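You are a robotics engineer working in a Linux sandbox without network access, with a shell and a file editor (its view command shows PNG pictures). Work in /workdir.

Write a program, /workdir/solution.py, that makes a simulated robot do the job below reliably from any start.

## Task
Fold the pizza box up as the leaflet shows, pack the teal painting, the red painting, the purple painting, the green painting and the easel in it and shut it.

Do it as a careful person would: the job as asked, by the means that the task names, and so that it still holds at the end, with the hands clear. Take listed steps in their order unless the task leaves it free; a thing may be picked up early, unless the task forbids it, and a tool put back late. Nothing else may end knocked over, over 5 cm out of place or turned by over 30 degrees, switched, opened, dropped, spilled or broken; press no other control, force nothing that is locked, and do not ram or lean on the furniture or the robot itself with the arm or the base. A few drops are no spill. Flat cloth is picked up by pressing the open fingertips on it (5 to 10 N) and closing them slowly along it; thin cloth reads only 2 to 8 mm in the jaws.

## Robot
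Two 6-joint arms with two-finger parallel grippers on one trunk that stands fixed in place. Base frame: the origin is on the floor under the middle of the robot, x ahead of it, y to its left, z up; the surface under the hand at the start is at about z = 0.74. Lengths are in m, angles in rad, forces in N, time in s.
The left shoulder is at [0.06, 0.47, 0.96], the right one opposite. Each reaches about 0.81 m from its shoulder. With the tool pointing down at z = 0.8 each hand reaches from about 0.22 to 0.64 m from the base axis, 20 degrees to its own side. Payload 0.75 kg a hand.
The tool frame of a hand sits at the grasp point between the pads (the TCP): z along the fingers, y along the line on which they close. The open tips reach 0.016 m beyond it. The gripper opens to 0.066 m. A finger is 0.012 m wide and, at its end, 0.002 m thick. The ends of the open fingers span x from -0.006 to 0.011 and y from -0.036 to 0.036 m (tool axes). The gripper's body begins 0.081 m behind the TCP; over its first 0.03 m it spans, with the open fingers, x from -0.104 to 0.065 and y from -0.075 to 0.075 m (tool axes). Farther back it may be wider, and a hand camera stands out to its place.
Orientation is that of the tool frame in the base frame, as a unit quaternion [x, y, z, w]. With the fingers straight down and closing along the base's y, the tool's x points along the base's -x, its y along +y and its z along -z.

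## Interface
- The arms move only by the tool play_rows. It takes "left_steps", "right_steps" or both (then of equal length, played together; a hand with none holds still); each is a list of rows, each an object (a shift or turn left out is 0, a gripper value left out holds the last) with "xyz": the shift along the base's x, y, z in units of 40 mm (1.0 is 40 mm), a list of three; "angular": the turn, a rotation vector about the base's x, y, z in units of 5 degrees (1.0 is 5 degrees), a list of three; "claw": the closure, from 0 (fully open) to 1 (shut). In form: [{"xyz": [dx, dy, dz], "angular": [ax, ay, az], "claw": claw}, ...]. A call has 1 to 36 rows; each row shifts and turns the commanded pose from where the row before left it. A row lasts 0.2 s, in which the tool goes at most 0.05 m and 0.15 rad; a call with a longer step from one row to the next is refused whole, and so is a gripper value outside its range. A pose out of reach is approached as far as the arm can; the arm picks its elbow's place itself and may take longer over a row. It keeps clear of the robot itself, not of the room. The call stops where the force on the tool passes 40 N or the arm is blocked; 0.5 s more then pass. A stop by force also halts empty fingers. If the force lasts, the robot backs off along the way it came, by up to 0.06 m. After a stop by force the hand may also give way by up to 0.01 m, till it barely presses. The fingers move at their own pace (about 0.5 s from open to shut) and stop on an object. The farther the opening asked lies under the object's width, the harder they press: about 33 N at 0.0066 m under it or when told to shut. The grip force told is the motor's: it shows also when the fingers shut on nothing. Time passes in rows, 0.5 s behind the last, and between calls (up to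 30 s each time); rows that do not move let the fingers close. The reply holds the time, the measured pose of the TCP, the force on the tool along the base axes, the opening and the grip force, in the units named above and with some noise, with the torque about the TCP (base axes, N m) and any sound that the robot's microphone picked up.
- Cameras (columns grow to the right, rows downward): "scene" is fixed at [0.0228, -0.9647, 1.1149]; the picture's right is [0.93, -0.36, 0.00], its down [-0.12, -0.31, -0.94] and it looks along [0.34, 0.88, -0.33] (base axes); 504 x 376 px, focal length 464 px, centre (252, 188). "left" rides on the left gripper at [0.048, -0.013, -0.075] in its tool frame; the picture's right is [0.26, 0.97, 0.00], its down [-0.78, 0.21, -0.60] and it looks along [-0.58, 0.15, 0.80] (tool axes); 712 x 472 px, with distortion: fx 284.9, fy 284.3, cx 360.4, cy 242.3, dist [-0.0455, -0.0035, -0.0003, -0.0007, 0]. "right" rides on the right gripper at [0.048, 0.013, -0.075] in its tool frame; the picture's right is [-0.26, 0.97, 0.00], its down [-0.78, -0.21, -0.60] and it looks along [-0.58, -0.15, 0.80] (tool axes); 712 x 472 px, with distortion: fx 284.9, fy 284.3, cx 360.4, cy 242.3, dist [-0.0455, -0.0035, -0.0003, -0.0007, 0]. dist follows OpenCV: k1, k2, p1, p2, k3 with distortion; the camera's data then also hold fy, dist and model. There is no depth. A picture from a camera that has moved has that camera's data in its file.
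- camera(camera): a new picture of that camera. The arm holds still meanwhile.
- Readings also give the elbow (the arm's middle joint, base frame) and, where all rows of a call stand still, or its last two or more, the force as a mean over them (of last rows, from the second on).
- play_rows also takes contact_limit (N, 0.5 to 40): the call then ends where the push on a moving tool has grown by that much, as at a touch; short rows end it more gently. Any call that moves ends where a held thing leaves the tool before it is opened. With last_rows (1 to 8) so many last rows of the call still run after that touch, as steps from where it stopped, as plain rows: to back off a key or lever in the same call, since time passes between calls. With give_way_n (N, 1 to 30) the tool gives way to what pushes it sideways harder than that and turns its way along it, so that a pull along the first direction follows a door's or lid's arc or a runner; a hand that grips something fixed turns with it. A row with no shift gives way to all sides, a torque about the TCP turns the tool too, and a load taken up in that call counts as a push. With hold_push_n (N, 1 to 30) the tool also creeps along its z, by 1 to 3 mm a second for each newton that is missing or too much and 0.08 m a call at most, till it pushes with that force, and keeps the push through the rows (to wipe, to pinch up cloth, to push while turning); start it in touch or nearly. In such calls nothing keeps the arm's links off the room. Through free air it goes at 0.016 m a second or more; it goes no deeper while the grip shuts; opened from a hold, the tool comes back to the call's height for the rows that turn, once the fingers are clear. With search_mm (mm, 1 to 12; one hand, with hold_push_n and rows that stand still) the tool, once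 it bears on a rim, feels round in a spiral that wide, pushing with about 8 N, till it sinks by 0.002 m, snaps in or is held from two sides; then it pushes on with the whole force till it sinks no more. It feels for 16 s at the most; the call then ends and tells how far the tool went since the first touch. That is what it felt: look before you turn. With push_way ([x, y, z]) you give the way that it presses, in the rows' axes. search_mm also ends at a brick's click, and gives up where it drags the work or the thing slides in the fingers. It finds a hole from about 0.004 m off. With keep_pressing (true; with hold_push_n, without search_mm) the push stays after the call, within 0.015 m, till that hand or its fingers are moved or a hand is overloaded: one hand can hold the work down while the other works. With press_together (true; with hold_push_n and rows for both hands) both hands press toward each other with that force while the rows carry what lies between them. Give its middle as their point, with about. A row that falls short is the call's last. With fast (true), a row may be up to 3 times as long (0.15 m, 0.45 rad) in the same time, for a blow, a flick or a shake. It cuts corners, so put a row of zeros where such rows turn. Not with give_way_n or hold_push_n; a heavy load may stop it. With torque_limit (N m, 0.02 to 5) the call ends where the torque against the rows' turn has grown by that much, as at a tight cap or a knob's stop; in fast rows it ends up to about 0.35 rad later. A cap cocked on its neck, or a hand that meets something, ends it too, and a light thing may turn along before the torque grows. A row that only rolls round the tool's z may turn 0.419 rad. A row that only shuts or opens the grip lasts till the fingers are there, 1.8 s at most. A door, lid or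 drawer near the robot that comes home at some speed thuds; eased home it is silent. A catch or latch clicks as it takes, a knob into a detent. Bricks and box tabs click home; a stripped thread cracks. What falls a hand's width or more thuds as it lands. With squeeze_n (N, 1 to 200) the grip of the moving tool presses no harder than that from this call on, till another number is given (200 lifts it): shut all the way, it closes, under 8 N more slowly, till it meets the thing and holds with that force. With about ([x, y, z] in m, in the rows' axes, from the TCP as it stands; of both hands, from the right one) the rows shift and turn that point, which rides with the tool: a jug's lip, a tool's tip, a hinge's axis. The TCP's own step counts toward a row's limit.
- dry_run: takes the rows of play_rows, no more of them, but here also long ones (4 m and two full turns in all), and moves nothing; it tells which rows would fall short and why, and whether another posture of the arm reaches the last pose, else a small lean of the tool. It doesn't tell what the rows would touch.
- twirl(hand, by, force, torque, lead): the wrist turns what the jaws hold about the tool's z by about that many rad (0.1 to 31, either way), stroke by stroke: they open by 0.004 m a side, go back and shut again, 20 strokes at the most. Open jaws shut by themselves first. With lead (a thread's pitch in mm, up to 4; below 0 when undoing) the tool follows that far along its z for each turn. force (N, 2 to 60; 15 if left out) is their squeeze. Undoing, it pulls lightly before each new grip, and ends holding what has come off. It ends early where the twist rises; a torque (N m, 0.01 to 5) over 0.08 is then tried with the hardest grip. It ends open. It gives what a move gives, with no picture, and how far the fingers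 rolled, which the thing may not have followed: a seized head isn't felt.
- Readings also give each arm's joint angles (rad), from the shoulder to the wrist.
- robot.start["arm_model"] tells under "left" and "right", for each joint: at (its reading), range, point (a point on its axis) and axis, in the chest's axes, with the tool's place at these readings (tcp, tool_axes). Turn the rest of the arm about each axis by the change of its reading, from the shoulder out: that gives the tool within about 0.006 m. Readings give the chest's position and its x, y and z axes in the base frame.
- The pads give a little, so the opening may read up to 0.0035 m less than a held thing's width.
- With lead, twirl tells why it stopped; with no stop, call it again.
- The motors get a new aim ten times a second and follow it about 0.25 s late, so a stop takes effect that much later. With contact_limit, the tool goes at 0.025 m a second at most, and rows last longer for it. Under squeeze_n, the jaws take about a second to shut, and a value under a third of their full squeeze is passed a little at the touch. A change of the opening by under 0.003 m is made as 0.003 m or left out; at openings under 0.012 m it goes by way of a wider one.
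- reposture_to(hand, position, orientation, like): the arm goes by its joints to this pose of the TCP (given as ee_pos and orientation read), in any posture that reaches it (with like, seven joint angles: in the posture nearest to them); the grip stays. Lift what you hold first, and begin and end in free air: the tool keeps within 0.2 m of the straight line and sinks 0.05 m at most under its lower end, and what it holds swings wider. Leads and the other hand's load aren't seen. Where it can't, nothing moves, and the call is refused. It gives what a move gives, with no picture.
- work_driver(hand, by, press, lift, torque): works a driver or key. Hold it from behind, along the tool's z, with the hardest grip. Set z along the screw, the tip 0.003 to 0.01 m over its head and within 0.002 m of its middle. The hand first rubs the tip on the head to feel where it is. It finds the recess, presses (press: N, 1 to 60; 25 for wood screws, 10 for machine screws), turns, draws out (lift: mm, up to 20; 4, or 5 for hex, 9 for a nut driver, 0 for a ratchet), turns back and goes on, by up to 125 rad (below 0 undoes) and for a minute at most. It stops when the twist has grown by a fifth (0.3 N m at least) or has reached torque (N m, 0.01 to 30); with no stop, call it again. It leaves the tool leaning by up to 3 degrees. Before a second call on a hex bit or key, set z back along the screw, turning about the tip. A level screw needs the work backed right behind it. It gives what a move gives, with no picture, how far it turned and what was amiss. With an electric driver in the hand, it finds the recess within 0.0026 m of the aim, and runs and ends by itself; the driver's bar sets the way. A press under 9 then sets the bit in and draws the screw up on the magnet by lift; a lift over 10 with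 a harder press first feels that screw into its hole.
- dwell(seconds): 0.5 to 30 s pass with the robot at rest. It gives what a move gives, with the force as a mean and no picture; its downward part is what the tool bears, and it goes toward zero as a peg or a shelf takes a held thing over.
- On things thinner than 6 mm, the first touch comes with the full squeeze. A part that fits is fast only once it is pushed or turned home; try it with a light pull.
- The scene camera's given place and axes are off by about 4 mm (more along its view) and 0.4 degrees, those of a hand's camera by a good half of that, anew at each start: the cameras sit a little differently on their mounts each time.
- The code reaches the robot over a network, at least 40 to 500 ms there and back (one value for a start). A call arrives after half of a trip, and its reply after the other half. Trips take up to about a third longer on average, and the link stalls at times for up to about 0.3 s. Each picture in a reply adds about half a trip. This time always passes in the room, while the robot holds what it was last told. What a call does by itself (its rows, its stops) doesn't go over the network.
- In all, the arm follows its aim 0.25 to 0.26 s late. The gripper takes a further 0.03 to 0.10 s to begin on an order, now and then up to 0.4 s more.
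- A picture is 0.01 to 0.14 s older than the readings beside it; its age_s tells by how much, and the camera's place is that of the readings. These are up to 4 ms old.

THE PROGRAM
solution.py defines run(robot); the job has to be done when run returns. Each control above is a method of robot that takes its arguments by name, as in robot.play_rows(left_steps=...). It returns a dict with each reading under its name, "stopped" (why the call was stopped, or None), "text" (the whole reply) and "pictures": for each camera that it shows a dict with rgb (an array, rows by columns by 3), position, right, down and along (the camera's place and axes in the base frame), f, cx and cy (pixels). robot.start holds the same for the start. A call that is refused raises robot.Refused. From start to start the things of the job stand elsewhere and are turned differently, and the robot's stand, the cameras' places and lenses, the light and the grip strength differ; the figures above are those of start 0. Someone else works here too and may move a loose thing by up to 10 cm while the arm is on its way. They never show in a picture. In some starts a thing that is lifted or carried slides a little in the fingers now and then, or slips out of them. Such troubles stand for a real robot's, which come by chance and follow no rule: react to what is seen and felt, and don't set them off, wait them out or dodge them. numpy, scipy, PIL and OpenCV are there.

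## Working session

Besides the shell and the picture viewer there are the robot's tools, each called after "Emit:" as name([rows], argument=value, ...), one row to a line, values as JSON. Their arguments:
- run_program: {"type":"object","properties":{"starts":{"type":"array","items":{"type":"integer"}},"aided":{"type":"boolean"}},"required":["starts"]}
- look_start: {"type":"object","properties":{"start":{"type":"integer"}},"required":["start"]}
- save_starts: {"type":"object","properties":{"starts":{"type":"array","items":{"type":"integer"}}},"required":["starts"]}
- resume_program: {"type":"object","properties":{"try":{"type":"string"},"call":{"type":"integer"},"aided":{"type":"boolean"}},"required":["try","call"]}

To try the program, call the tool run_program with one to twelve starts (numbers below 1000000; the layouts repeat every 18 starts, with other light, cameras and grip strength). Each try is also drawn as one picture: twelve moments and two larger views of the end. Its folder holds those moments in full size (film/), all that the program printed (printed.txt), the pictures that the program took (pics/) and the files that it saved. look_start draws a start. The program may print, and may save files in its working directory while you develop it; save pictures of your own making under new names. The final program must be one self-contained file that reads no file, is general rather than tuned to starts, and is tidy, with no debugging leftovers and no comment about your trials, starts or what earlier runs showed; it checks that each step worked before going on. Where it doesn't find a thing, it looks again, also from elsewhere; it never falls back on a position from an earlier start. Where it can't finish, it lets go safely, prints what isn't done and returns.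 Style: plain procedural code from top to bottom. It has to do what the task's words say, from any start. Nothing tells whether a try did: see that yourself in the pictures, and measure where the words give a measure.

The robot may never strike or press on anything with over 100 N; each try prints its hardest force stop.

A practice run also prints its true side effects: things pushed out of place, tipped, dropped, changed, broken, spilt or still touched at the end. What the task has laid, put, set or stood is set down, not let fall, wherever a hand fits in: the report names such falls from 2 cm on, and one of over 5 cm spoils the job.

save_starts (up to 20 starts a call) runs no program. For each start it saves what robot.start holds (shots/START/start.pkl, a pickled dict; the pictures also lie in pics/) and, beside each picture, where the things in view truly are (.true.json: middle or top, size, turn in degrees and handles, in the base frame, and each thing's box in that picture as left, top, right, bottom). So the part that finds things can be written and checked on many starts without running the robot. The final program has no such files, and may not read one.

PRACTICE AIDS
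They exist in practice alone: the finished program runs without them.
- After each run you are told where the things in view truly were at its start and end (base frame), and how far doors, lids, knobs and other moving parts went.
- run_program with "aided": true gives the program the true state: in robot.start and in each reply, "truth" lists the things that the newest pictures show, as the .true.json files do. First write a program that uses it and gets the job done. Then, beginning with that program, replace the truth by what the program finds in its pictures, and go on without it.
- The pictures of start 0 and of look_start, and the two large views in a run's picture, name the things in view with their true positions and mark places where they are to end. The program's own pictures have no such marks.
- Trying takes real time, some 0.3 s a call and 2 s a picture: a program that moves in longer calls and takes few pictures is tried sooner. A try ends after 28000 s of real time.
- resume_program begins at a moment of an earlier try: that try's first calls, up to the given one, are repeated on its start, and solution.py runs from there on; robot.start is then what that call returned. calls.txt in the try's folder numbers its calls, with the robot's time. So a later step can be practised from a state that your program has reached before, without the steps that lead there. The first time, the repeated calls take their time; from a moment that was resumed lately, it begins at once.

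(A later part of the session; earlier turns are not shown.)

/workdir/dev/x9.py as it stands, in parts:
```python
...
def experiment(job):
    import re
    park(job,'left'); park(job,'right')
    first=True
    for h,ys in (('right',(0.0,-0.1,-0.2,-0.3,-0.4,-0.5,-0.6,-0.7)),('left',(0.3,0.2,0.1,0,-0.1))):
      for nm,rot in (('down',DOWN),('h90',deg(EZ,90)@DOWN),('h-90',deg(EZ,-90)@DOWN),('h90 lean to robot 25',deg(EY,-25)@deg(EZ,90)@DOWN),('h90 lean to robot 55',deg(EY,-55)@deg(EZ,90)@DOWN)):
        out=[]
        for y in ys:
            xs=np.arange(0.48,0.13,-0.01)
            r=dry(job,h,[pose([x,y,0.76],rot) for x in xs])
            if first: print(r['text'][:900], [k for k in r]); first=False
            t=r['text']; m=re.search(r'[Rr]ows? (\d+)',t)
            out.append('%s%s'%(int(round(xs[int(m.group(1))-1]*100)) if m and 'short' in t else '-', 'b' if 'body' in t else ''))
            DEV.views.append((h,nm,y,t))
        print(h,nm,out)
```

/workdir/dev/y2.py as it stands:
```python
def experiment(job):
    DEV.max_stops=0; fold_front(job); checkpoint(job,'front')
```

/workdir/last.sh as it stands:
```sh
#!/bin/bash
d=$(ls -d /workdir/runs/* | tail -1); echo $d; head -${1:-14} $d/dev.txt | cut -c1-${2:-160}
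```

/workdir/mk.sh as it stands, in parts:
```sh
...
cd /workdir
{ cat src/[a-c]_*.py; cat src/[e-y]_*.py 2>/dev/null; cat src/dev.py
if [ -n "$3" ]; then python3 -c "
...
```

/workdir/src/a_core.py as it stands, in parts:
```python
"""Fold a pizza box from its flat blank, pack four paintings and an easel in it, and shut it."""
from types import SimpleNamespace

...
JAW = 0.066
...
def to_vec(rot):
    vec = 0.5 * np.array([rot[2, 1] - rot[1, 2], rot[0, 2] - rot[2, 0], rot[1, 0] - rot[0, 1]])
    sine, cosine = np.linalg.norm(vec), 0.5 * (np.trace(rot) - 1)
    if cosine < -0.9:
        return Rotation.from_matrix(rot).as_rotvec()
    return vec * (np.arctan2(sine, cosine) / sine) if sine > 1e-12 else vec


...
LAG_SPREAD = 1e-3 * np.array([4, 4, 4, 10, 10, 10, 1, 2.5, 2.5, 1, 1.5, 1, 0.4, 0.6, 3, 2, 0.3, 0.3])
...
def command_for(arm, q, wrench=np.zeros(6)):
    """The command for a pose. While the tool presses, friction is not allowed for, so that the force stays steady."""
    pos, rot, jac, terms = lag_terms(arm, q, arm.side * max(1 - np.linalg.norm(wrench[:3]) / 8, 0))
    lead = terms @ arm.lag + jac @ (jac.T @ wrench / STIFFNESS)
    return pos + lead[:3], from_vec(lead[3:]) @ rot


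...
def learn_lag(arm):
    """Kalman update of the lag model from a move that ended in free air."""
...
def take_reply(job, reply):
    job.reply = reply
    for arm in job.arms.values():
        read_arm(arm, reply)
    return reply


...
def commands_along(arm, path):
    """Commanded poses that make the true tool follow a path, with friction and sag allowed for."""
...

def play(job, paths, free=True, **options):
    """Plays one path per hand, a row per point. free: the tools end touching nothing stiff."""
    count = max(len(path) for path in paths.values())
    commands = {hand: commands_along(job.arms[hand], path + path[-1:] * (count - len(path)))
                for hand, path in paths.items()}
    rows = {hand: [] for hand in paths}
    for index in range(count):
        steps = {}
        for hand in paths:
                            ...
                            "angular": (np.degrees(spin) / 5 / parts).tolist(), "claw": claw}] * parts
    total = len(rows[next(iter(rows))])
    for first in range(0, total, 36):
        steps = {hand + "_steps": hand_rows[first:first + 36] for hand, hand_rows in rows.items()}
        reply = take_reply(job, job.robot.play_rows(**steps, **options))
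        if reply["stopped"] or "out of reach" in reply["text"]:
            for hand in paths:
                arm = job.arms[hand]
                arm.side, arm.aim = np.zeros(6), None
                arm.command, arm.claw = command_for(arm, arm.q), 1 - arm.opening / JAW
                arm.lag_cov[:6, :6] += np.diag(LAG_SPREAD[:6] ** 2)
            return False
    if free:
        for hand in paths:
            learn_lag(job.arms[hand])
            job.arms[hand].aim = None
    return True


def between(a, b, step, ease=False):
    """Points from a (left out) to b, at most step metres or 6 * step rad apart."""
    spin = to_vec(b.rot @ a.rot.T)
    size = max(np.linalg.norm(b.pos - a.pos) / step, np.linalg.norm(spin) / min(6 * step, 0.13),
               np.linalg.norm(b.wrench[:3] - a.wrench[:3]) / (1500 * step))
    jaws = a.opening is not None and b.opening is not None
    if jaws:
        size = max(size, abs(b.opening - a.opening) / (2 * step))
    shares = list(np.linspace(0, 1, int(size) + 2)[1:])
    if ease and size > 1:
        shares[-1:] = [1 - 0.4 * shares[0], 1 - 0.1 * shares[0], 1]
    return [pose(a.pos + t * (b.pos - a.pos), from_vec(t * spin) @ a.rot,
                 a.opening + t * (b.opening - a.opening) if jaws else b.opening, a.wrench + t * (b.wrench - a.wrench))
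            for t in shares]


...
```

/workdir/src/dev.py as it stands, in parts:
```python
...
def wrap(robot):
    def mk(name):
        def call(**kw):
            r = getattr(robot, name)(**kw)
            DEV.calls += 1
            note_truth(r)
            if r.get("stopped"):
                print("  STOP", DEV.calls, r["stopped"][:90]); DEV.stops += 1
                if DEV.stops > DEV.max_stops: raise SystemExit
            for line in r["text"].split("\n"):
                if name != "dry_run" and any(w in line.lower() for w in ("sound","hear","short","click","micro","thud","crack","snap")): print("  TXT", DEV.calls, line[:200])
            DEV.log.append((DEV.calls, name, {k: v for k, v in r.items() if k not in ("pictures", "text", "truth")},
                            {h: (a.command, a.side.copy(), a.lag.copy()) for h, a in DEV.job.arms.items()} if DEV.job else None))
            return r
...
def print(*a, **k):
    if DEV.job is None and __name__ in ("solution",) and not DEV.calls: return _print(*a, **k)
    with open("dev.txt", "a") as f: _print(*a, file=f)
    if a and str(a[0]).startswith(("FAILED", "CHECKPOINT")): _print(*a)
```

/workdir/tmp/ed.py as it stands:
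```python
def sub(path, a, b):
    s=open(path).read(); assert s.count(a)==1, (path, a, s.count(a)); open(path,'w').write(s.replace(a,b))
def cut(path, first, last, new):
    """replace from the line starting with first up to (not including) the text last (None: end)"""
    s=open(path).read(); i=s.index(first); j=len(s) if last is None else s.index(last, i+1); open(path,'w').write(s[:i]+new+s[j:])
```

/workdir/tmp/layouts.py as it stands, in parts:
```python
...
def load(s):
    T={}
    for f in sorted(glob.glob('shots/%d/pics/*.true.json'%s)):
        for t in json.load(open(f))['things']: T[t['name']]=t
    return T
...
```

```bash
cd /workdir; python3 - <<'E'
import pickle
for l in pickle.load(open('runs/085_start0/log.pkl','rb'))[-1:]: print(l[2]['stopped'])
import sys; sys.path.insert(0,'tmp')
from ed import *
cut('src/a_core.py', 'def play(', 'def between(', '''def rows_for(job, paths):
    """The rows of each hand for paths of equal length, and the number of the point that each row goes to."""
    commands = {hand: commands_along(job.arms[hand], path) for hand, path in paths.items()}
    rows, numbers = {hand: [] for hand in paths}, []
    for number, aims in enumerate(zip(*commands.values())):
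        steps = {}
        for hand, (pos, rot, opening) in zip(paths, aims):
            arm = job.arms[hand]
            claw = arm.claw if opening is None else float(np.clip(1 - opening / JAW, 0, 1))
            steps[hand] = pos - arm.command[0], to_vec(rot @ arm.command[1].T), claw
            arm.command, arm.claw = (pos, rot), claw
        parts = 1 + int(max(max(np.linalg.norm(s) / 0.048, np.linalg.norm(t) / 0.145) for s, t, _ in steps.values()))
        numbers += [number] * parts
        for hand, (shift, spin, claw) in steps.items():
            rows[hand] += [{"xyz": (shift / 0.04 / parts).tolist(),
                            "angular": (np.degrees(spin) / 5 / parts).tolist(), "claw": claw}] * parts
    return rows, numbers


def play(job, paths, free=True, carrying=False, **options):
    """Plays one path per hand, a row per point, and tells if it was not stopped. free: the tools end touching nothing stiff.
    Card that slides in the jaws can be taken for a lost load: unless a thing is carried, the paths then go on."""
    count = max(len(path) for path in paths.values())
    paths = {hand: path + path[-1:] * (count - len(path)) for hand, path in paths.items()}
    rows, numbers = rows_for(job, paths)
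    for first in range(0, len(numbers), 36):
        steps = {hand + "_steps": hand_rows[first:first + 36] for hand, hand_rows in rows.items()}
        reply = take_reply(job, job.robot.play_rows(**steps, **options))
        if reply["stopped"] or "out of reach" in reply["text"]:
            for hand in paths:
                arm = job.arms[hand]
                arm.side, arm.aim, arm.command = np.zeros(6), None, command_for(arm, arm.q)
                arm.lag_cov[:6, :6] += np.diag(LAG_SPREAD[:6] ** 2)
            slid = re.search(r"row (\\d+).*held thing left", reply["stopped"] or "")
            if slid and not carrying:
                number = numbers[min(first + int(slid[1]), len(numbers)) - 1]
                return play(job, {hand: path[number:] + path[-1:] for hand, path in paths.items()}, free, **options)
            return False
    if free:
        for hand in paths:
            learn_lag(job.arms[hand])
            job.arms[hand].aim = None
    return True


''')
sub('src/a_core.py', 'from types import', 'import re\nfrom types import')
sub('src/a_core.py', '''                arm.side, arm.aim, arm.command = np.zeros(6), None, command_for(arm, arm.q)
''','''                arm.side, arm.aim = np.zeros(6), None
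                arm.command, arm.claw = command_for(arm, arm.q), arm.claw if carrying else 1 - arm.opening / JAW
''')
sub('src/dev.py', 'DEV.stops += 1', 'DEV.stops += "held thing" not in r["stopped"]')
E
./mk.sh dev/y2.py 082_start0 308; cat dev/x30.py dev/x31.py | head -70; grep -n "def leaning" -A8 tmp/e_fold_old.py
```

```text
None
def on_lid(back, lid, reach, inside):
    return mm(-91.5, 1.5) + 0.0481 * ray(180 - back) + reach * ray(180 - back - lid) + inside * ray(90 - back - lid)
def lift_lid(job, X=0, end=64):
    R=box_frame(job.place)[0]; A=job.arms['right']
    def grip(a, hold, opening, reach=0.017):
        lid=min(a/3,10); back=a-lid
        p=on_lid(back,lid,0.174,0)+reach*ray(180-a-job.folds['flap'])
        rot=across(-R[:,1],EZ,job.folds['flap']-90+0.85*a,*hold)
        return by_finger(in_box(job,X,*(1000*p)),rot,0,opening)
    hold,room=best_hold(job,lambda h:[grip(0,h,0,0.08)]+[grip(a,h,0) for a in np.linspace(0,end,5)]); print(hold,room)
    swing(job,'right',grip(0,hold,0.04,0.08)); move(job,'right',grip(0,hold,0.04),step=0.012)
    play(job,{'right':[grip(0,hold,0)]*8},free=False,squeeze_n=25); say2(job,'pinch')
    for a,b in ((0,20),(20,40),(40,end)):
        play(job,{'right':[grip(k,hold,0) for k in np.arange(a+2,b+1,2)]},free=False); None
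    play(job,{'right':[grip(k,hold,0) for k in np.arange(end,41,-3)]},free=False); say2(job,'back')
    play(job,{'right':[grip(42,hold,0.04)]*3},free=False,squeeze_n=200); say2(job,'open')
    move(job,'right',grip(42,hold,0.04,0.08),step=0.012); say2(job,'off')

def behind(job, a, hold, X=0, force=2.0, s=0.02, gap=0.0, lid=None):
    R=box_frame(job.place)[0]
    lid=max(min(a/3,13),a-88) if lid is None else lid
    lean=np.interp(a,[64,110,160],[50,20,5])
    tip=on_lid(a-lid,lid,0.1755,-CARD/2-gap)-s*ray(min(180-a,66+lean))-(0.002+gap)*EX[:2]
    return by_finger(in_box(job,X,*(1000*tip)),across(-R[:,1],EZ,-lean,*hold),0,0.0,force*(R@np.r_[0,ray(90-a)]))
def push_lid(job):
    a0=job.folds['back']+job.folds['lid']
    def start(h): 
        p=behind(job,a0,h,force=0,lid=job.folds['lid']); R=box_frame(job.place)[0]
        return [pose(p.pos-0.03*R[:,1]+0.1*EZ,p.rot,0.0),pose(p.pos-0.02*R[:,1],p.rot,0.0),p]
    hold,room=best_hold(job,lambda h:start(h)+[behind(job,a,h) for a in np.linspace(a0,180,9)]); print(hold,room)
    st=start(hold); swing(job,'right',st[0]); move(job,'right',*st[1:],step=0.012); say2(job,'start')
    for a,b in ((a0,40),(40,70),(70,98)):
        play(job,{'right':[behind(job,k,hold) for k in np.arange(a+2,b+1,2)]},free=False); say2(job,'%d'%b)
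    return hold

def close(job):
    L=job.arms['left']; R=box_frame(job.place)[0]
    hold_down(job,'left',in_box(job,-65,87,51),18,45)
    lb=balls_of(L,true_joints(L)); job.place, job.folds = gauged(job)
    _,s,p,X=max((round(ease_of(job.arms['right'],[behind(job,a,(s,p),X) for a in np.linspace(30,162,9)],lb),2),s,p,X) for s in (1,-1) for p in (0,15) for X in (0,40)); hold=s,p
    a0=job.folds['back']+job.folds['lid']; q=behind(job,a0,hold,X,0,lid=0)
    pos,rot=true_pose(job.arms['right']); move(job,'right',pose(pos-0.04*R[:,1],rot,0))
    swing(job,'right',pose(q.pos-0.04*R[:,1],q.rot,0.0)); move(job,'right',q,step=0.012)
    S=lambda k: np.interp(k,[85,135],[0.02,0.07])
    for a,b in ((a0,85),(85,100),(100,115),(115,130),(130,145),(145,155)):
        if not play(job,{'right':[behind(job,k,hold,X,s=S(k)) for k in np.arange(a+1.5,b+1,1.5)]},free=False): return
        say2(job,'%d'%b)
    pos,rot=true_pose(L); move(job,'left',pose(pos+0.004*EZ,rot,0),pose(pos+0.01*EZ-0.06*rot[:,2],rot,0),step=0.012); say2(job,'left off')
    for a,b in ((155,164),(164,170),(170,175),(175,180)):
        if not play(job,{'right':[behind(job,k,hold,X,force=3,s=S(k)) for k in np.arange(a+1,b+1,1)]},free=False): return
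        say2(job,'%d'%b)
    for f in (8,15):
        play(job,{'right':[behind(job,180,hold,X,force=f,s=S(180))]*3},free=False); say2(job,'f%d'%f)
    play(job,{'right':[behind(job,k,hold,X,force=0,s=S(k)) for k in np.arange(179,160,-1)]},free=False); say2(job,'up')
def experiment(job):
    DEV.max_stops=2; look(job,'scene')
    job.place, job.folds = gauged(job)
    for name,along in (('far wing',-225),('near wing',-225),('flap',0)):
        hold,room=roll_hold(job,name,along,0.04,42,0.01); print(hold,room)
        swing(job,'right',at(stance(job,name,along,0.012,hold),0,JAW,height=0.09)); job.place, job.folds = gauged(job)
        hook_stroke(job,name,along,hold,166 if name=='flap' else 163,4)
    job.place, job.folds = gauged(job); checkpoint(job,'wings')
    hold_down(job,'left',in_box(job,-30,5,3),15,30)
    lift_lid(job); job.place, job.folds = gauged(job)
    hold=push_lid(job); take_reply(job,job.robot.dwell(seconds=3))
    play(job,{'right':[behind(job,k,hold,force=0) for k in np.arange(98,30,-3)]},free=False); say2(job,'down')
    lift_off(job,'left',0.1); checkpoint(job,'raised')
    close(job)
def on_lid(back, lid, reach, inside):
    return mm(-91.5, 1.5) + 0.0481 * ray(180 - back) + reach * ray(180 - back - lid) + inside * ray(90 - back - lid)
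```

Emit:
resume_program(try="082_start0", call=308, aided=true)

```text
start 0: the program ran to its end; ended at 895 s after 29 calls; force stops 0; side effects: none; picture: runs/086_start0/film.png
truly, at the start (base frame, m): pizza box middle [0.319, -0.186, 0.741], turned 158.0 degrees; teal painting middle [0.472, 0.347, 0.757], turned 159.0 degrees; pizza box inside top [0.319, -0.187, 0.743], turned 158.0 degrees; red painting middle [0.388, 0.38, 0.757], turned 160.0 degrees; purple painting middle [0.438, 0.259, 0.757], turned 157.0 degrees; green painting middle [0.354, 0.291, 0.757], turned 161.0 degrees; easel middle [0.362, 0.186, 0.758], turned 159.0 degrees; pizza box right front ear middle [0.251, -0.032, 0.741], turned to -0.0 degrees (shut 90.0, open 0.0); pizza box inner wall middle [0.382, -0.028, 0.741], turned to 0.0 degrees (shut 90.0, open 0.0); pizza box wall top middle [0.372, -0.053, 0.741], turned to -0.0 degrees (shut 90.0, open 0.0); pizza box front wall middle [0.362, -0.078, 0.741], turned to -0.0 degrees (shut 90.0, open 0.0); pizza box right side middle [0.207, -0.141, 0.741], turned to 0.0 degrees (shut 90.0, open 0.0); pizza box left front ear middle [0.475, -0.122, 0.741], turned to -0.0 degrees (shut 90.0, open 0.0); mini painting board middle [0.396, 0.275, 0.744], turned 159.0 degrees; pizza box left side middle [0.431, -0.231, 0.741], turned to 0.0 degrees (shut 90.0, open 0.0); pizza box right back ear middle [0.165, -0.248, 0.741], turned to 0.0 degrees (shut 90.0, open 0.0)
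truly, at the end (base frame, m): pizza box middle [0.365, -0.23, 0.742], turned 177.0 degrees; teal painting middle [0.472, 0.347, 0.757], turned 159.0 degrees; pizza box inside top [0.365, -0.231, 0.743], turned 177.0 degrees; red painting middle [0.388, 0.38, 0.757], turned 160.0 degrees; purple painting middle [0.438, 0.259, 0.757], turned 157.0 degrees; green painting middle [0.354, 0.291, 0.757], turned 161.0 degrees; easel middle [0.362, 0.186, 0.758], turned 159.0 degrees; pizza box right back ear middle [0.287, -0.318, 0.769], turned to 82.6 degrees (shut 90.0, open 0.0); pizza box right side middle [0.265, -0.225, 0.765], turned to 81.1 degrees (shut 90.0, open 0.0); pizza box left back ear middle [0.434, -0.324, 0.769], turned to 83.0 degrees (shut 90.0, open 0.0); pizza box back wall middle [0.36, -0.345, 0.741], turned to -0.0 degrees (shut 90.0, open 0.0); pizza box inner wall middle [0.369, -0.131, 0.793], turned to 57.9 degrees (shut 90.0, open 0.0); pizza box right front ear middle [0.298, -0.135, 0.77], turned to 84.1 degrees (shut 90.0, open 0.0); pizza box left side middle [0.465, -0.234, 0.765], turned to 81.8 degrees (shut 90.0, open 0.0); pizza box lid middle [0.355, -0.456, 0.741], turned to 0.0 degrees (shut 90.0, open 0.0); pizza box right lid wing middle [0.244, -0.454, 0.742], turned to 0.1 degrees (shut 90.0, open 0.0)
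truly, parts that move: pizza box right front ear turns from 90 (shut) to 0 (open) degrees: -0 at the start, -0 to 112.9 on the way, 84.1 at the end; pizza box inner wall turns from 90 (shut) to 0 (open) degrees: 0 at the start, 0 to 111 on the way, 57.9 at the end; pizza box wall top turns from 90 (shut) to 0 (open) degrees: -0 at the start, -0 to 92.5 on the way, 52 at the end; pizza box front wall turns from 90 (shut) to 0 (open) degrees: -0 at the start, -0 to 93.5 on the way, 50.7 at the end; pizza box right side turns from 90 (shut) to 0 (open) degrees: 0 at the start, 0 to 91.7 on the way, 81.1 at the end; pizza box left front ear turns from 90 (shut) to 0 (open) degrees: -0 at the start, -0 to 112.8 on the way, 82.1 at the end; pizza box left side turns from 90 (shut) to 0 (open) degrees: 0 at the start, 0 to 91.7 on the way, 81.8 at the end; pizza box right back ear turns from 90 (shut) to 0 (open) degrees: 0 at the start, 0 to 82.8 on the way, 82.6 at the end
FAILED the front wall sprang back
```

```bash
cd /workdir; ./last.sh 40 | tail -22
```

```text
/workdir/runs/086_start0
310 locate 372 -234 y0 err [-0.1 -0.8  0.1] n54 s0.93 d1.1 fs 81/80 ns 81/81 t 31/31
scoop 41 0.1589867166493711
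313 hold ((-10, -35), 20, 0) -0.04 [-8 -34 4.9][-8 -34 4.9] op0 gf23 F[2 1 20] 365 -239 y0 t0 | s80,81 fe81,84 be83,83 F0,31,1
315 start [-38 129 64.1][-39 172 13.6] op66 gf0 F[-4 6 4] 365 -239 y0 t0 | s80,81 fe81,84 be83,83 F0,31,1
316 scooped [-32 41 118.1][-33 83 67.7] op66 gf0 F[-5 13 6] 365 -240 y0 t0 | s79,81 fe81,84 be83,83 F64,74,9
317 back [-67 174 63.6][-67 206 35.8] op42 gf0 F[-3 7 4] 365 -240 y0 t0 | s79,81 fe81,84 be83,83 F30,39,2
318 over [-62 119 69.0][-62 151 40.9] op42 gf0 F[-5 9 4] 365 -240 y0 t0 | s79,81 fe81,84 be83,83 F47,53,3
319 over [-59 58 77.3][-59 90 48.4] op43 gf2 F[-6 18 5] 365 -240 y0 t0 | s78,80 fe81,107 be83,83 F93,46,3
320 over [-59 62 62.4][-59 90 36.7] op38 gf3 F[0 4 10] 365 -240 y0 t0 | s79,79 fe81,112 be83,83 F94,62,5
321 over [-59 63 55.7][-60 92 29.8] op39 gf5 F[1 -3 13] 365 -240 y0 t0 | s85,85 fe81,113 be83,83 F91,75,8
324 above [43 53 56.8][47 112 44.0] op61 gf0 F[-4 -4 3] 365 -240 y0 t0 | s90,90 fe113,112 be83,83 F90,86,9
325 205 [45 56 48.6][49 95 46.7] op40 gf3 F[-0 0 23] 366 -238 y0 t0 | s92,92 fe110,110 be83,83 F90,87,14
gap 0.03913756224430409
326 left off [45 56 48.3][49 95 46.4] op39 gf3 F[-2 -1 21] 366 -238 y0 t0 | s92,92 fe109,109 be83,83 F89,86,16
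327 230 [45 65 23.9][47 97 29.5] op32 gf3 F[-1 -0 5] 364 -243 y-1 t0 | s89,89 fe90,90 be83,83 F88,85,61
328 250 [45 72 20.2][46 96 24.3] op24 gf4 F[-7 -6 13] 364 -244 y-1 t0 | s90,90 fe91,91 be83,83 F90,92,66
329 271 [45 77 19.7][46 95 22.9] op18 gf18 F[-3 -5 17] 364 -239 y-2 t0 | s89,89 fe92,92 be83,83 F91,75,93
330 shut [45 85 19.9][46 95 21.7] op10 gf32 F[-4 -6 14] 363 -240 y-3 t0 | s89,89 fe90,90 be83,83 F90,69,111
335 locate 376 -220 y-2 err [ 4.8  4.2 -0.1] n150 s0.74 d1.6 f 58/51 t 32/52 i 15/58
337 overview 371 -224 y-2 err [-0.5  0.2 -0.2] n267 s0.76 d1.0 f 32/51 t 84/52 i 95/58
FAILED the front wall sprang back
```

```bash
cd /workdir && ls && wc -l src/* && cat mk.sh && cat src/a_core.py
```

```text
__pycache__
dev
last.sh
mk.sh
pics
runs
shots
show.sh
solution.py
src
start0
tmp
  364 src/a_core.py
  260 src/b_box.py
  113 src/b_track.py
  194 src/c_survey.py
  154 src/dev.py
  433 src/e_fold.py
  158 src/f_hem.py
  132 src/g_lid.py
 1808 total
#!/bin/bash
# usage: mk.sh exp.py [checkpoint.pkl | runfolder call]
cd /workdir
{ cat src/[a-c]_*.py; cat src/[e-y]_*.py 2>/dev/null; cat src/dev.py
if [ -n "$3" ]; then python3 -c "
import pickle,base64
print('CK = %r' % base64.b64encode(pickle.load(open('runs/$2/cks.pkl','rb'))[$3]).decode())"
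elif [ -n "$2" ]; then echo "CK = '$(base64 -w0 $2)'"; else echo "CK = None"; fi
cat $1; } > solution.py
python3 -m py_compile solution.py
"""Fold a pizza box from its flat blank, pack four paintings and an easel in it, and shut it."""
import re
from types import SimpleNamespace

import cv2
import numpy as np
from scipy.ndimage import map_coordinates
from scipy.optimize import least_squares
from scipy.spatial.distance import cdist
from scipy.spatial.transform import Rotation

HANDS = ("left", "right")
JOINTS = [0, 1, 3, 4, 5, 6]     # the third of the seven listed joints is a dummy
TABLE = 0.74
TIP = 0.0152                    # the fingertips lie this far beyond the TCP
JAW = 0.066
EX, EY, EZ = np.eye(3)
DOWN = np.diag([-1.0, 1.0, -1.0])
BODY_X = 0.185                  # the hands have to stay ahead of the robot's body
SHADE_X = 0.215                 # nearer than this, the body hides or darkens the table
BOARD = np.array([0.3, 0.22, 0.009])
LEAFLET_X = 0.53                # beyond this the leaflet stands, leaning back
HULL = np.array([[0, 78, -72], [0, -78, -72], [0, 78, -96], [0, -78, -96], [60, 0, -75], [-104, 0, -120], [0, 0, 15]]) / 1000
# Balls that cover a hand: middle in the tool frame, radius.
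BALLS = np.array([[4, 0, 2, 14], [0, 0, -35, 32], [0, 55, -84, 30], [0, -55, -84, 30], [0, 0, -84, 32], [52, 0, -82, 28],
                  [-50, 0, -120, 32], [-82, 0, -120, 30], [0, 0, -130, 42], [0, 0, -190, 45]]) / 1000


class Failed(Exception):
    """A step could not be done."""


# ---------------------------------------------------------------- rotations

def turn(axis, angle):
    """Rotation matrix about a unit axis (angle in rad)."""
    x, y, z = axis
    c, s = np.cos(angle), np.sin(angle)
    k = 1 - c
    return np.array([[c + x * x * k, x * y * k - z * s, x * z * k + y * s],
                     [y * x * k + z * s, c + y * y * k, y * z * k - x * s],
                     [z * x * k - y * s, z * y * k + x * s, c + z * z * k]])


def deg(axis, angle):
    return turn(axis, np.radians(angle))


def from_vec(vec):
    angle = np.linalg.norm(vec)
    return turn(np.asarray(vec) / angle, angle) if angle > 1e-12 else np.eye(3)


def to_vec(rot):
    vec = 0.5 * np.array([rot[2, 1] - rot[1, 2], rot[0, 2] - rot[2, 0], rot[1, 0] - rot[0, 1]])
    sine, cosine = np.linalg.norm(vec), 0.5 * (np.trace(rot) - 1)
    if cosine < -0.9:
        return Rotation.from_matrix(rot).as_rotvec()
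    return vec * (np.arctan2(sine, cosine) / sine) if sine > 1e-12 else vec


def nearest_rotation(matrix):
    u, _, vt = np.linalg.svd(matrix)
    return u @ vt


def unit(vec):
    return np.asarray(vec, float) / np.linalg.norm(vec)


def mm(*values):
    return np.array(values, float) / 1000


# ---------------------------------------------------------------- arm model

# The tool rests short of its command: per joint by friction (against the last motion) and by sag.
# Parameters: command offset (6), friction (6), sag per N m (4), friction per N m (2).
LAG_GUESS = 1e-3 * np.array([0, 0, 0, 0, 0, 0, 2.4, 4, 8.3, 2.2, 3.6, 2.6, -2.1, -2.4, -11, -6, 1.25, -0.55])
LAG_SPREAD = 1e-3 * np.array([4, 4, 4, 10, 10, 10, 1, 2.5, 2.5, 1, 1.5, 1, 0.4, 0.6, 3, 2, 0.3, 0.3])
# The readings are off by joint zeros (6) and flex per N m (2); the camera by its mount (3 + 3).
FLAW_GUESS = np.r_[np.zeros(6), -0.0008, -0.0014, np.zeros(6)]
FLAW_SPREAD = np.r_[0.01, 0.015, 0.015, 0.04, 0.04, 0.05, 0.0006, 0.001, [0.002] * 3, [0.004] * 3]
STIFFNESS = np.array([215, 215, 200, 45, 48, 35.0])     # N m / rad


def make_arm(start, hand):
    model = start["arm_model"][hand]
    chest, origin = np.array(start["chest axes"]).T, np.array(start["chest position"])
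    axes = np.array(model["axis"])[JOINTS] @ chest.T
    arm = SimpleNamespace(
        hand=hand, at=np.array(model["at"])[JOINTS], limits=np.array(model["range"])[JOINTS],
        points=np.array(model["point"])[JOINTS] @ chest.T + origin,
        axes=axes / np.linalg.norm(axes, axis=1)[:, None], tcp=chest @ model["tcp"] + origin,
        tool=nearest_rotation(chest @ np.array(model["tool_axes"]).T),
        flaw=FLAW_GUESS.copy(), lag=LAG_GUESS.copy(), lag_cov=np.diag(LAG_SPREAD ** 2), side=np.zeros(6),
        aim=None, anchor=None)
    read_arm(arm, start)
    arm.command = command_for(arm, arm.q)
    arm.claw = 1 - arm.opening / JAW
    return arm


def chain(arm, q):
    """TCP position and rotation, and each joint's point and axis, at these joint angles."""
    rot, shift, points, axes = np.eye(3), np.zeros(3), [], []
    for point, axis, angle in zip(arm.points, arm.axes, q - arm.at):
        points.append(rot @ point + shift)
        axes.append(rot @ axis)
        rot = rot @ turn(axis, angle)
        shift = points[-1] - rot @ point
    return rot @ arm.tcp + shift, rot @ arm.tool, np.array(points), np.array(axes)


def jacobian(pos, points, axes):
    return np.vstack([np.cross(axes, pos - points).T, axes.T])


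def solve_joints(arm, pos, rot, q):
    """Joint angles near q for a pose, and what is left of the pose error."""
    for _ in range(50):
        p, r, points, axes = chain(arm, q)
        error = np.r_[pos - p, to_vec(rot @ r.T)]
        if np.abs(error).max() < 2e-5:
            break
        jac = jacobian(p, points, axes)
        step = np.linalg.solve(jac.T @ jac + 1e-5 * np.eye(6), jac.T @ error)
        q = np.clip(q + step * min(1, 0.3 / np.abs(step).max()), *arm.limits.T)
    return q, np.abs(error).max()


def weight_torques(arm, q):
    pos, rot, points, axes = chain(arm, q)
    torques = np.zeros(6)
    for count, centre, mass in ((2, (points[1] + points[2]) / 2, 0.8), (3, (points[2] + points[4]) / 2, 0.9),
                                (6, pos - 0.13 * rot[:, 2], 1.0)):
        lever = centre - points[:count]
        torques[:count] += 9.81 * mass * (axes[:count, 1] * lever[:, 0] - axes[:count, 0] * lever[:, 1])
    return torques


def joint_error(flaw, torques):
    """True joint angles less the read ones."""
    return flaw[:6] + np.r_[0, flaw[6:8] * (torques[1:3] - [7.0, 4.0]), 0, 0, 0]


def read_arm(arm, reply):
    hand = arm.hand
    arm.read = np.array(reply[hand + "_ee_pos"]), Rotation.from_quat(reply[hand + "_orientation"]).as_matrix()
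    arm.q = solve_joints(arm, *arm.read, np.array(reply[hand + "_joint angles"])[JOINTS])[0]
    arm.opening = reply[hand + "_opening"]
    arm.force = np.array(reply[hand + "_ft_force"])


def true_joints(arm):
    return arm.q + joint_error(arm.flaw, weight_torques(arm, arm.q))


def true_pose(arm):
    return chain(arm, true_joints(arm))[:2]


def lag_terms(arm, q, side):
    """Matrix from the lag parameters to the command's lead over the pose (position, rotation)."""
    pos, rot, points, axes = chain(arm, q)
    jac, torques = jacobian(pos, points, axes), weight_torques(arm, q)
    offset = np.eye(6)
    offset[3:, 3:] = rot
    return pos, rot, jac, np.hstack([offset, jac * side, (jac * torques)[:, 1:5], (jac * side * np.abs(torques))[:, 1:3]])


def command_for(arm, q, wrench=np.zeros(6)):
    """The command for a pose. While the tool presses, friction is not allowed for, so that the force stays steady."""
    pos, rot, jac, terms = lag_terms(arm, q, arm.side * max(1 - np.linalg.norm(wrench[:3]) / 8, 0))
    lead = terms @ arm.lag + jac @ (jac.T @ wrench / STIFFNESS)
    return pos + lead[:3], from_vec(lead[3:]) @ rot


def friction_at(arm, tip, a, b):
    """The force that the joints' friction takes from a fingertip that stands still while the tool turns from a to b."""
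    q = solve_joints(arm, a.pos, a.rot, posture_for(arm, a.pos, a.rot))[0]
    side = np.clip((solve_joints(arm, b.pos, b.rot, q)[0] - q) / 0.02, -1, 1)
    lead = side * (arm.lag[6:12] + np.r_[0, arm.lag[16:] * np.abs(weight_torques(arm, q)[1:3]), 0, 0, 0])
    jac = jacobian(tip, *chain(arm, q)[2:])[:3]
    return np.linalg.solve(jac / STIFFNESS @ jac.T, jac @ lead)


def learn_lag(arm):
    """Kalman update of the lag model from a move that ended in free air."""
    pos, rot, _, terms = lag_terms(arm, arm.q, arm.side)
    lead = np.r_[arm.command[0] - pos, to_vec(arm.command[1] @ rot.T)]
    cov = arm.lag_cov + np.diag(np.r_[[0.0005] * 3, [0.001] * 3, np.zeros(12)] ** 2)
    spread = terms @ cov @ terms.T + np.diag(np.r_[[0.0006] * 3, [0.0025] * 3] ** 2)
    surprise = lead - terms @ arm.lag
    if surprise @ np.linalg.solve(spread, surprise) > 60:
        cov = cov + np.diag(np.r_[surprise[:3], [np.linalg.norm(surprise[3:])] * 3, np.zeros(12)] ** 2)
        spread = terms @ cov @ terms.T + np.diag(np.r_[[0.0006] * 3, [0.0025] * 3] ** 2)
    gain = cov @ terms.T @ np.linalg.inv(spread)
    arm.lag = arm.lag + gain @ surprise
    arm.lag_cov = cov - gain @ terms @ cov


# ---------------------------------------------------------------- motion

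def take_reply(job, reply):
    job.reply = reply
    for arm in job.arms.values():
        read_arm(arm, reply)
    return reply


def pose(pos, rot, opening=None, wrench=np.zeros(6)):
    """A point of a path: true TCP pose, jaw opening, and the force and torque that the tool is to exert."""
    return SimpleNamespace(pos=np.array(pos, float), rot=rot, opening=opening, wrench=wrench)


def commands_along(arm, path):
    """Commanded poses that make the true tool follow a path, with friction and sag allowed for."""
    q_true, anchor, commands = true_joints(arm), arm.anchor if arm.aim else arm.q, []
    for point in path:
        q_true, miss = solve_joints(arm, point.pos, point.rot, q_true)
        if miss > 0.003:
            raise Failed("the %s arm cannot reach %s" % (arm.hand, np.round(point.pos, 3)))
        q = q_true - joint_error(arm.flaw, weight_torques(arm, q_true))
        reverse = (q - anchor) * arm.side < -0.0015
        onward = ((q - anchor) * arm.side > 0) | ((arm.side == 0) & (np.abs(q - anchor) > 0.0015))
        arm.side = np.where(reverse | onward, np.sign(q - anchor), arm.side)
        anchor = np.where(reverse | onward, q, anchor)
        commands.append((*command_for(arm, q, point.wrench), point.opening))
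    arm.aim, arm.anchor = path[-1], anchor
    return commands


def rows_for(job, paths):
    """The rows of each hand for paths of equal length, and the number of the point that each row goes to."""
    commands = {hand: commands_along(job.arms[hand], path) for hand, path in paths.items()}
    rows, numbers = {hand: [] for hand in paths}, []
    for number, aims in enumerate(zip(*commands.values())):
        steps = {}
        for hand, (pos, rot, opening) in zip(paths, aims):
            arm = job.arms[hand]
            claw = arm.claw if opening is None else float(np.clip(1 - opening / JAW, 0, 1))
            steps[hand] = pos - arm.command[0], to_vec(rot @ arm.command[1].T), claw
            arm.command, arm.claw = (pos, rot), claw
        parts = 1 + int(max(max(np.linalg.norm(s) / 0.048, np.linalg.norm(t) / 0.145) for s, t, _ in steps.values()))
        numbers += [number] * parts
        for hand, (shift, spin, claw) in steps.items():
            rows[hand] += [{"xyz": (shift / 0.04 / parts).tolist(),
                            "angular": (np.degrees(spin) / 5 / parts).tolist(), "claw": claw}] * parts
    return rows, numbers


def play(job, paths, free=True, carrying=False, **options):
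    """Plays one path per hand, a row per point, and tells if it was not stopped. free: the tools end touching nothing stiff.
    Card that slides in the jaws can be taken for a lost load: unless a thing is carried, the paths then go on."""
    count = max(len(path) for path in paths.values())
    paths = {hand: path + path[-1:] * (count - len(path)) for hand, path in paths.items()}
    rows, numbers = rows_for(job, paths)
    for first in range(0, len(numbers), 36):
        steps = {hand + "_steps": hand_rows[first:first + 36] for hand, hand_rows in rows.items()}
        reply = take_reply(job, job.robot.play_rows(**steps, **options))
        if reply["stopped"] or "out of reach" in reply["text"]:
            for hand in paths:
                arm = job.arms[hand]
                arm.side, arm.aim = np.zeros(6), None
                arm.command, arm.claw = command_for(arm, arm.q), arm.claw if carrying else 1 - arm.opening / JAW
                arm.lag_cov[:6, :6] += np.diag(LAG_SPREAD[:6] ** 2)
            slid = re.search(r"row (\d+).*held thing left", reply["stopped"] or "")
            if slid and not carrying:
                number = numbers[min(first + int(slid[1]), len(numbers)) - 1]
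                return play(job, {hand: path[number:] + path[-1:] for hand, path in paths.items()}, free, **options)
            return False
    if free:
        for hand in paths:
            learn_lag(job.arms[hand])
            job.arms[hand].aim = None
    return True


def between(a, b, step, ease=False):
    """Points from a (left out) to b, at most step metres or 6 * step rad apart."""
    spin = to_vec(b.rot @ a.rot.T)
    size = max(np.linalg.norm(b.pos - a.pos) / step, np.linalg.norm(spin) / min(6 * step, 0.13),
               np.linalg.norm(b.wrench[:3] - a.wrench[:3]) / (1500 * step))
    jaws = a.opening is not None and b.opening is not None
    if jaws:
        size = max(size, abs(b.opening - a.opening) / (2 * step))
    shares = list(np.linspace(0, 1, int(size) + 2)[1:])
    if ease and size > 1:
        shares[-1:] = [1 - 0.4 * shares[0], 1 - 0.1 * shares[0], 1]
    return [pose(a.pos + t * (b.pos - a.pos), from_vec(t * spin) @ a.rot,
                 a.opening + t * (b.opening - a.opening) if jaws else b.opening, a.wrench + t * (b.wrench - a.wrench))
            for t in shares]


def path_through(job, hand, points, step, start=None):
    last, path = start or job.arms[hand].aim or pose(*true_pose(job.arms[hand])), []
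    for index, point in enumerate(points):
        path += between(last, point, step, ease=index == len(points) - 1 and step > 0.008)
        last = point
    return path


def move(job, hand, *points, step=0.025, free=True, start=None, **options):
    """Straight moves through the given points."""
    return play(job, {hand: path_through(job, hand, points, step, start)}, free, **options)


def settle(job, hand, point, tolerance=0.0008):
    """Corrects what is left of the position error in free air."""
    for _ in range(3):
        if np.linalg.norm(true_pose(job.arms[hand])[0] - point.pos) < tolerance:
            break
        play(job, {hand: [point] * 2})


def posture_for(arm, pos, rot):
    """A first guess of the joints for a pose: elbow up, wrist bent down."""
    wrist = pos - 0.2 * rot[:, 2] - arm.points[1]
    q = np.array([np.arctan2(wrist[1], wrist[0]) * arm.axes[0, 2], 0.4, 1.4, 0.0, 1.2, 0.0])
    reached = chain(arm, q)[1]
    lean = np.cross(reached[:, 2], rot[:, 2])
    spin = to_vec(rot @ (from_vec(lean) @ reached).T)
    q[5] = np.clip(spin @ rot[:, 2] * np.sign(chain(arm, q)[3][5] @ reached[:, 2]), -3, 3)
    return q


def balls_of(arm, q):
    """Middles and radii of balls that cover a hand and its forearm."""
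    pos, rot, points, _ = chain(arm, q)
    forearm = points[4] + np.linspace(0, 1, 6)[:, None] * (points[2] - points[4])
    return np.vstack([pos + BALLS[:, :3] @ rot.T, forearm]), np.r_[BALLS[:, 3], [0.045] * 6]


def balls_now(job, hand):
    return balls_of(job.arms[hand], true_joints(job.arms[hand]))


def balls_along(arm, points):
    """The balls that cover an arm at all these poses."""
    q, balls = posture_for(arm, points[0].pos, points[0].rot), []
    for point in points:
        q = solve_joints(arm, point.pos, point.rot, q)[0]
        balls.append(balls_of(arm, q))
    return np.vstack([middles for middles, _ in balls]), np.concatenate([radii for _, radii in balls])


def gap_between(a, b):
    return (cdist(a[0], b[0]) - a[1][:, None] - b[1][None]).min()


def ease_of(arm, points, other=None):
    """The least room (rad) along a path to a joint limit, a singular posture, the robot's body or the other
    arm's balls; below 0: no way."""
    q, room = posture_for(arm, points[0].pos, points[0].rot), 0.5
    for point in points[:1] + [p for a, b in zip(points, points[1:]) for p in between(a, b, 0.03)]:
        q, miss = solve_joints(arm, point.pos, point.rot, q)
        if miss > 0.001:
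            return -1 - miss
        gap = (point.pos + HULL @ point.rot.T)[:, 0].min() - BODY_X
        if other:
            gap = min(gap, gap_between(balls_of(arm, q), other) / 2)
        room = min(room, (q - arm.limits[:, 0]).min(), (arm.limits[:, 1] - q).min(), q[2] - 0.4, abs(q[4]) - 0.15, 20 * gap)
    return room
```

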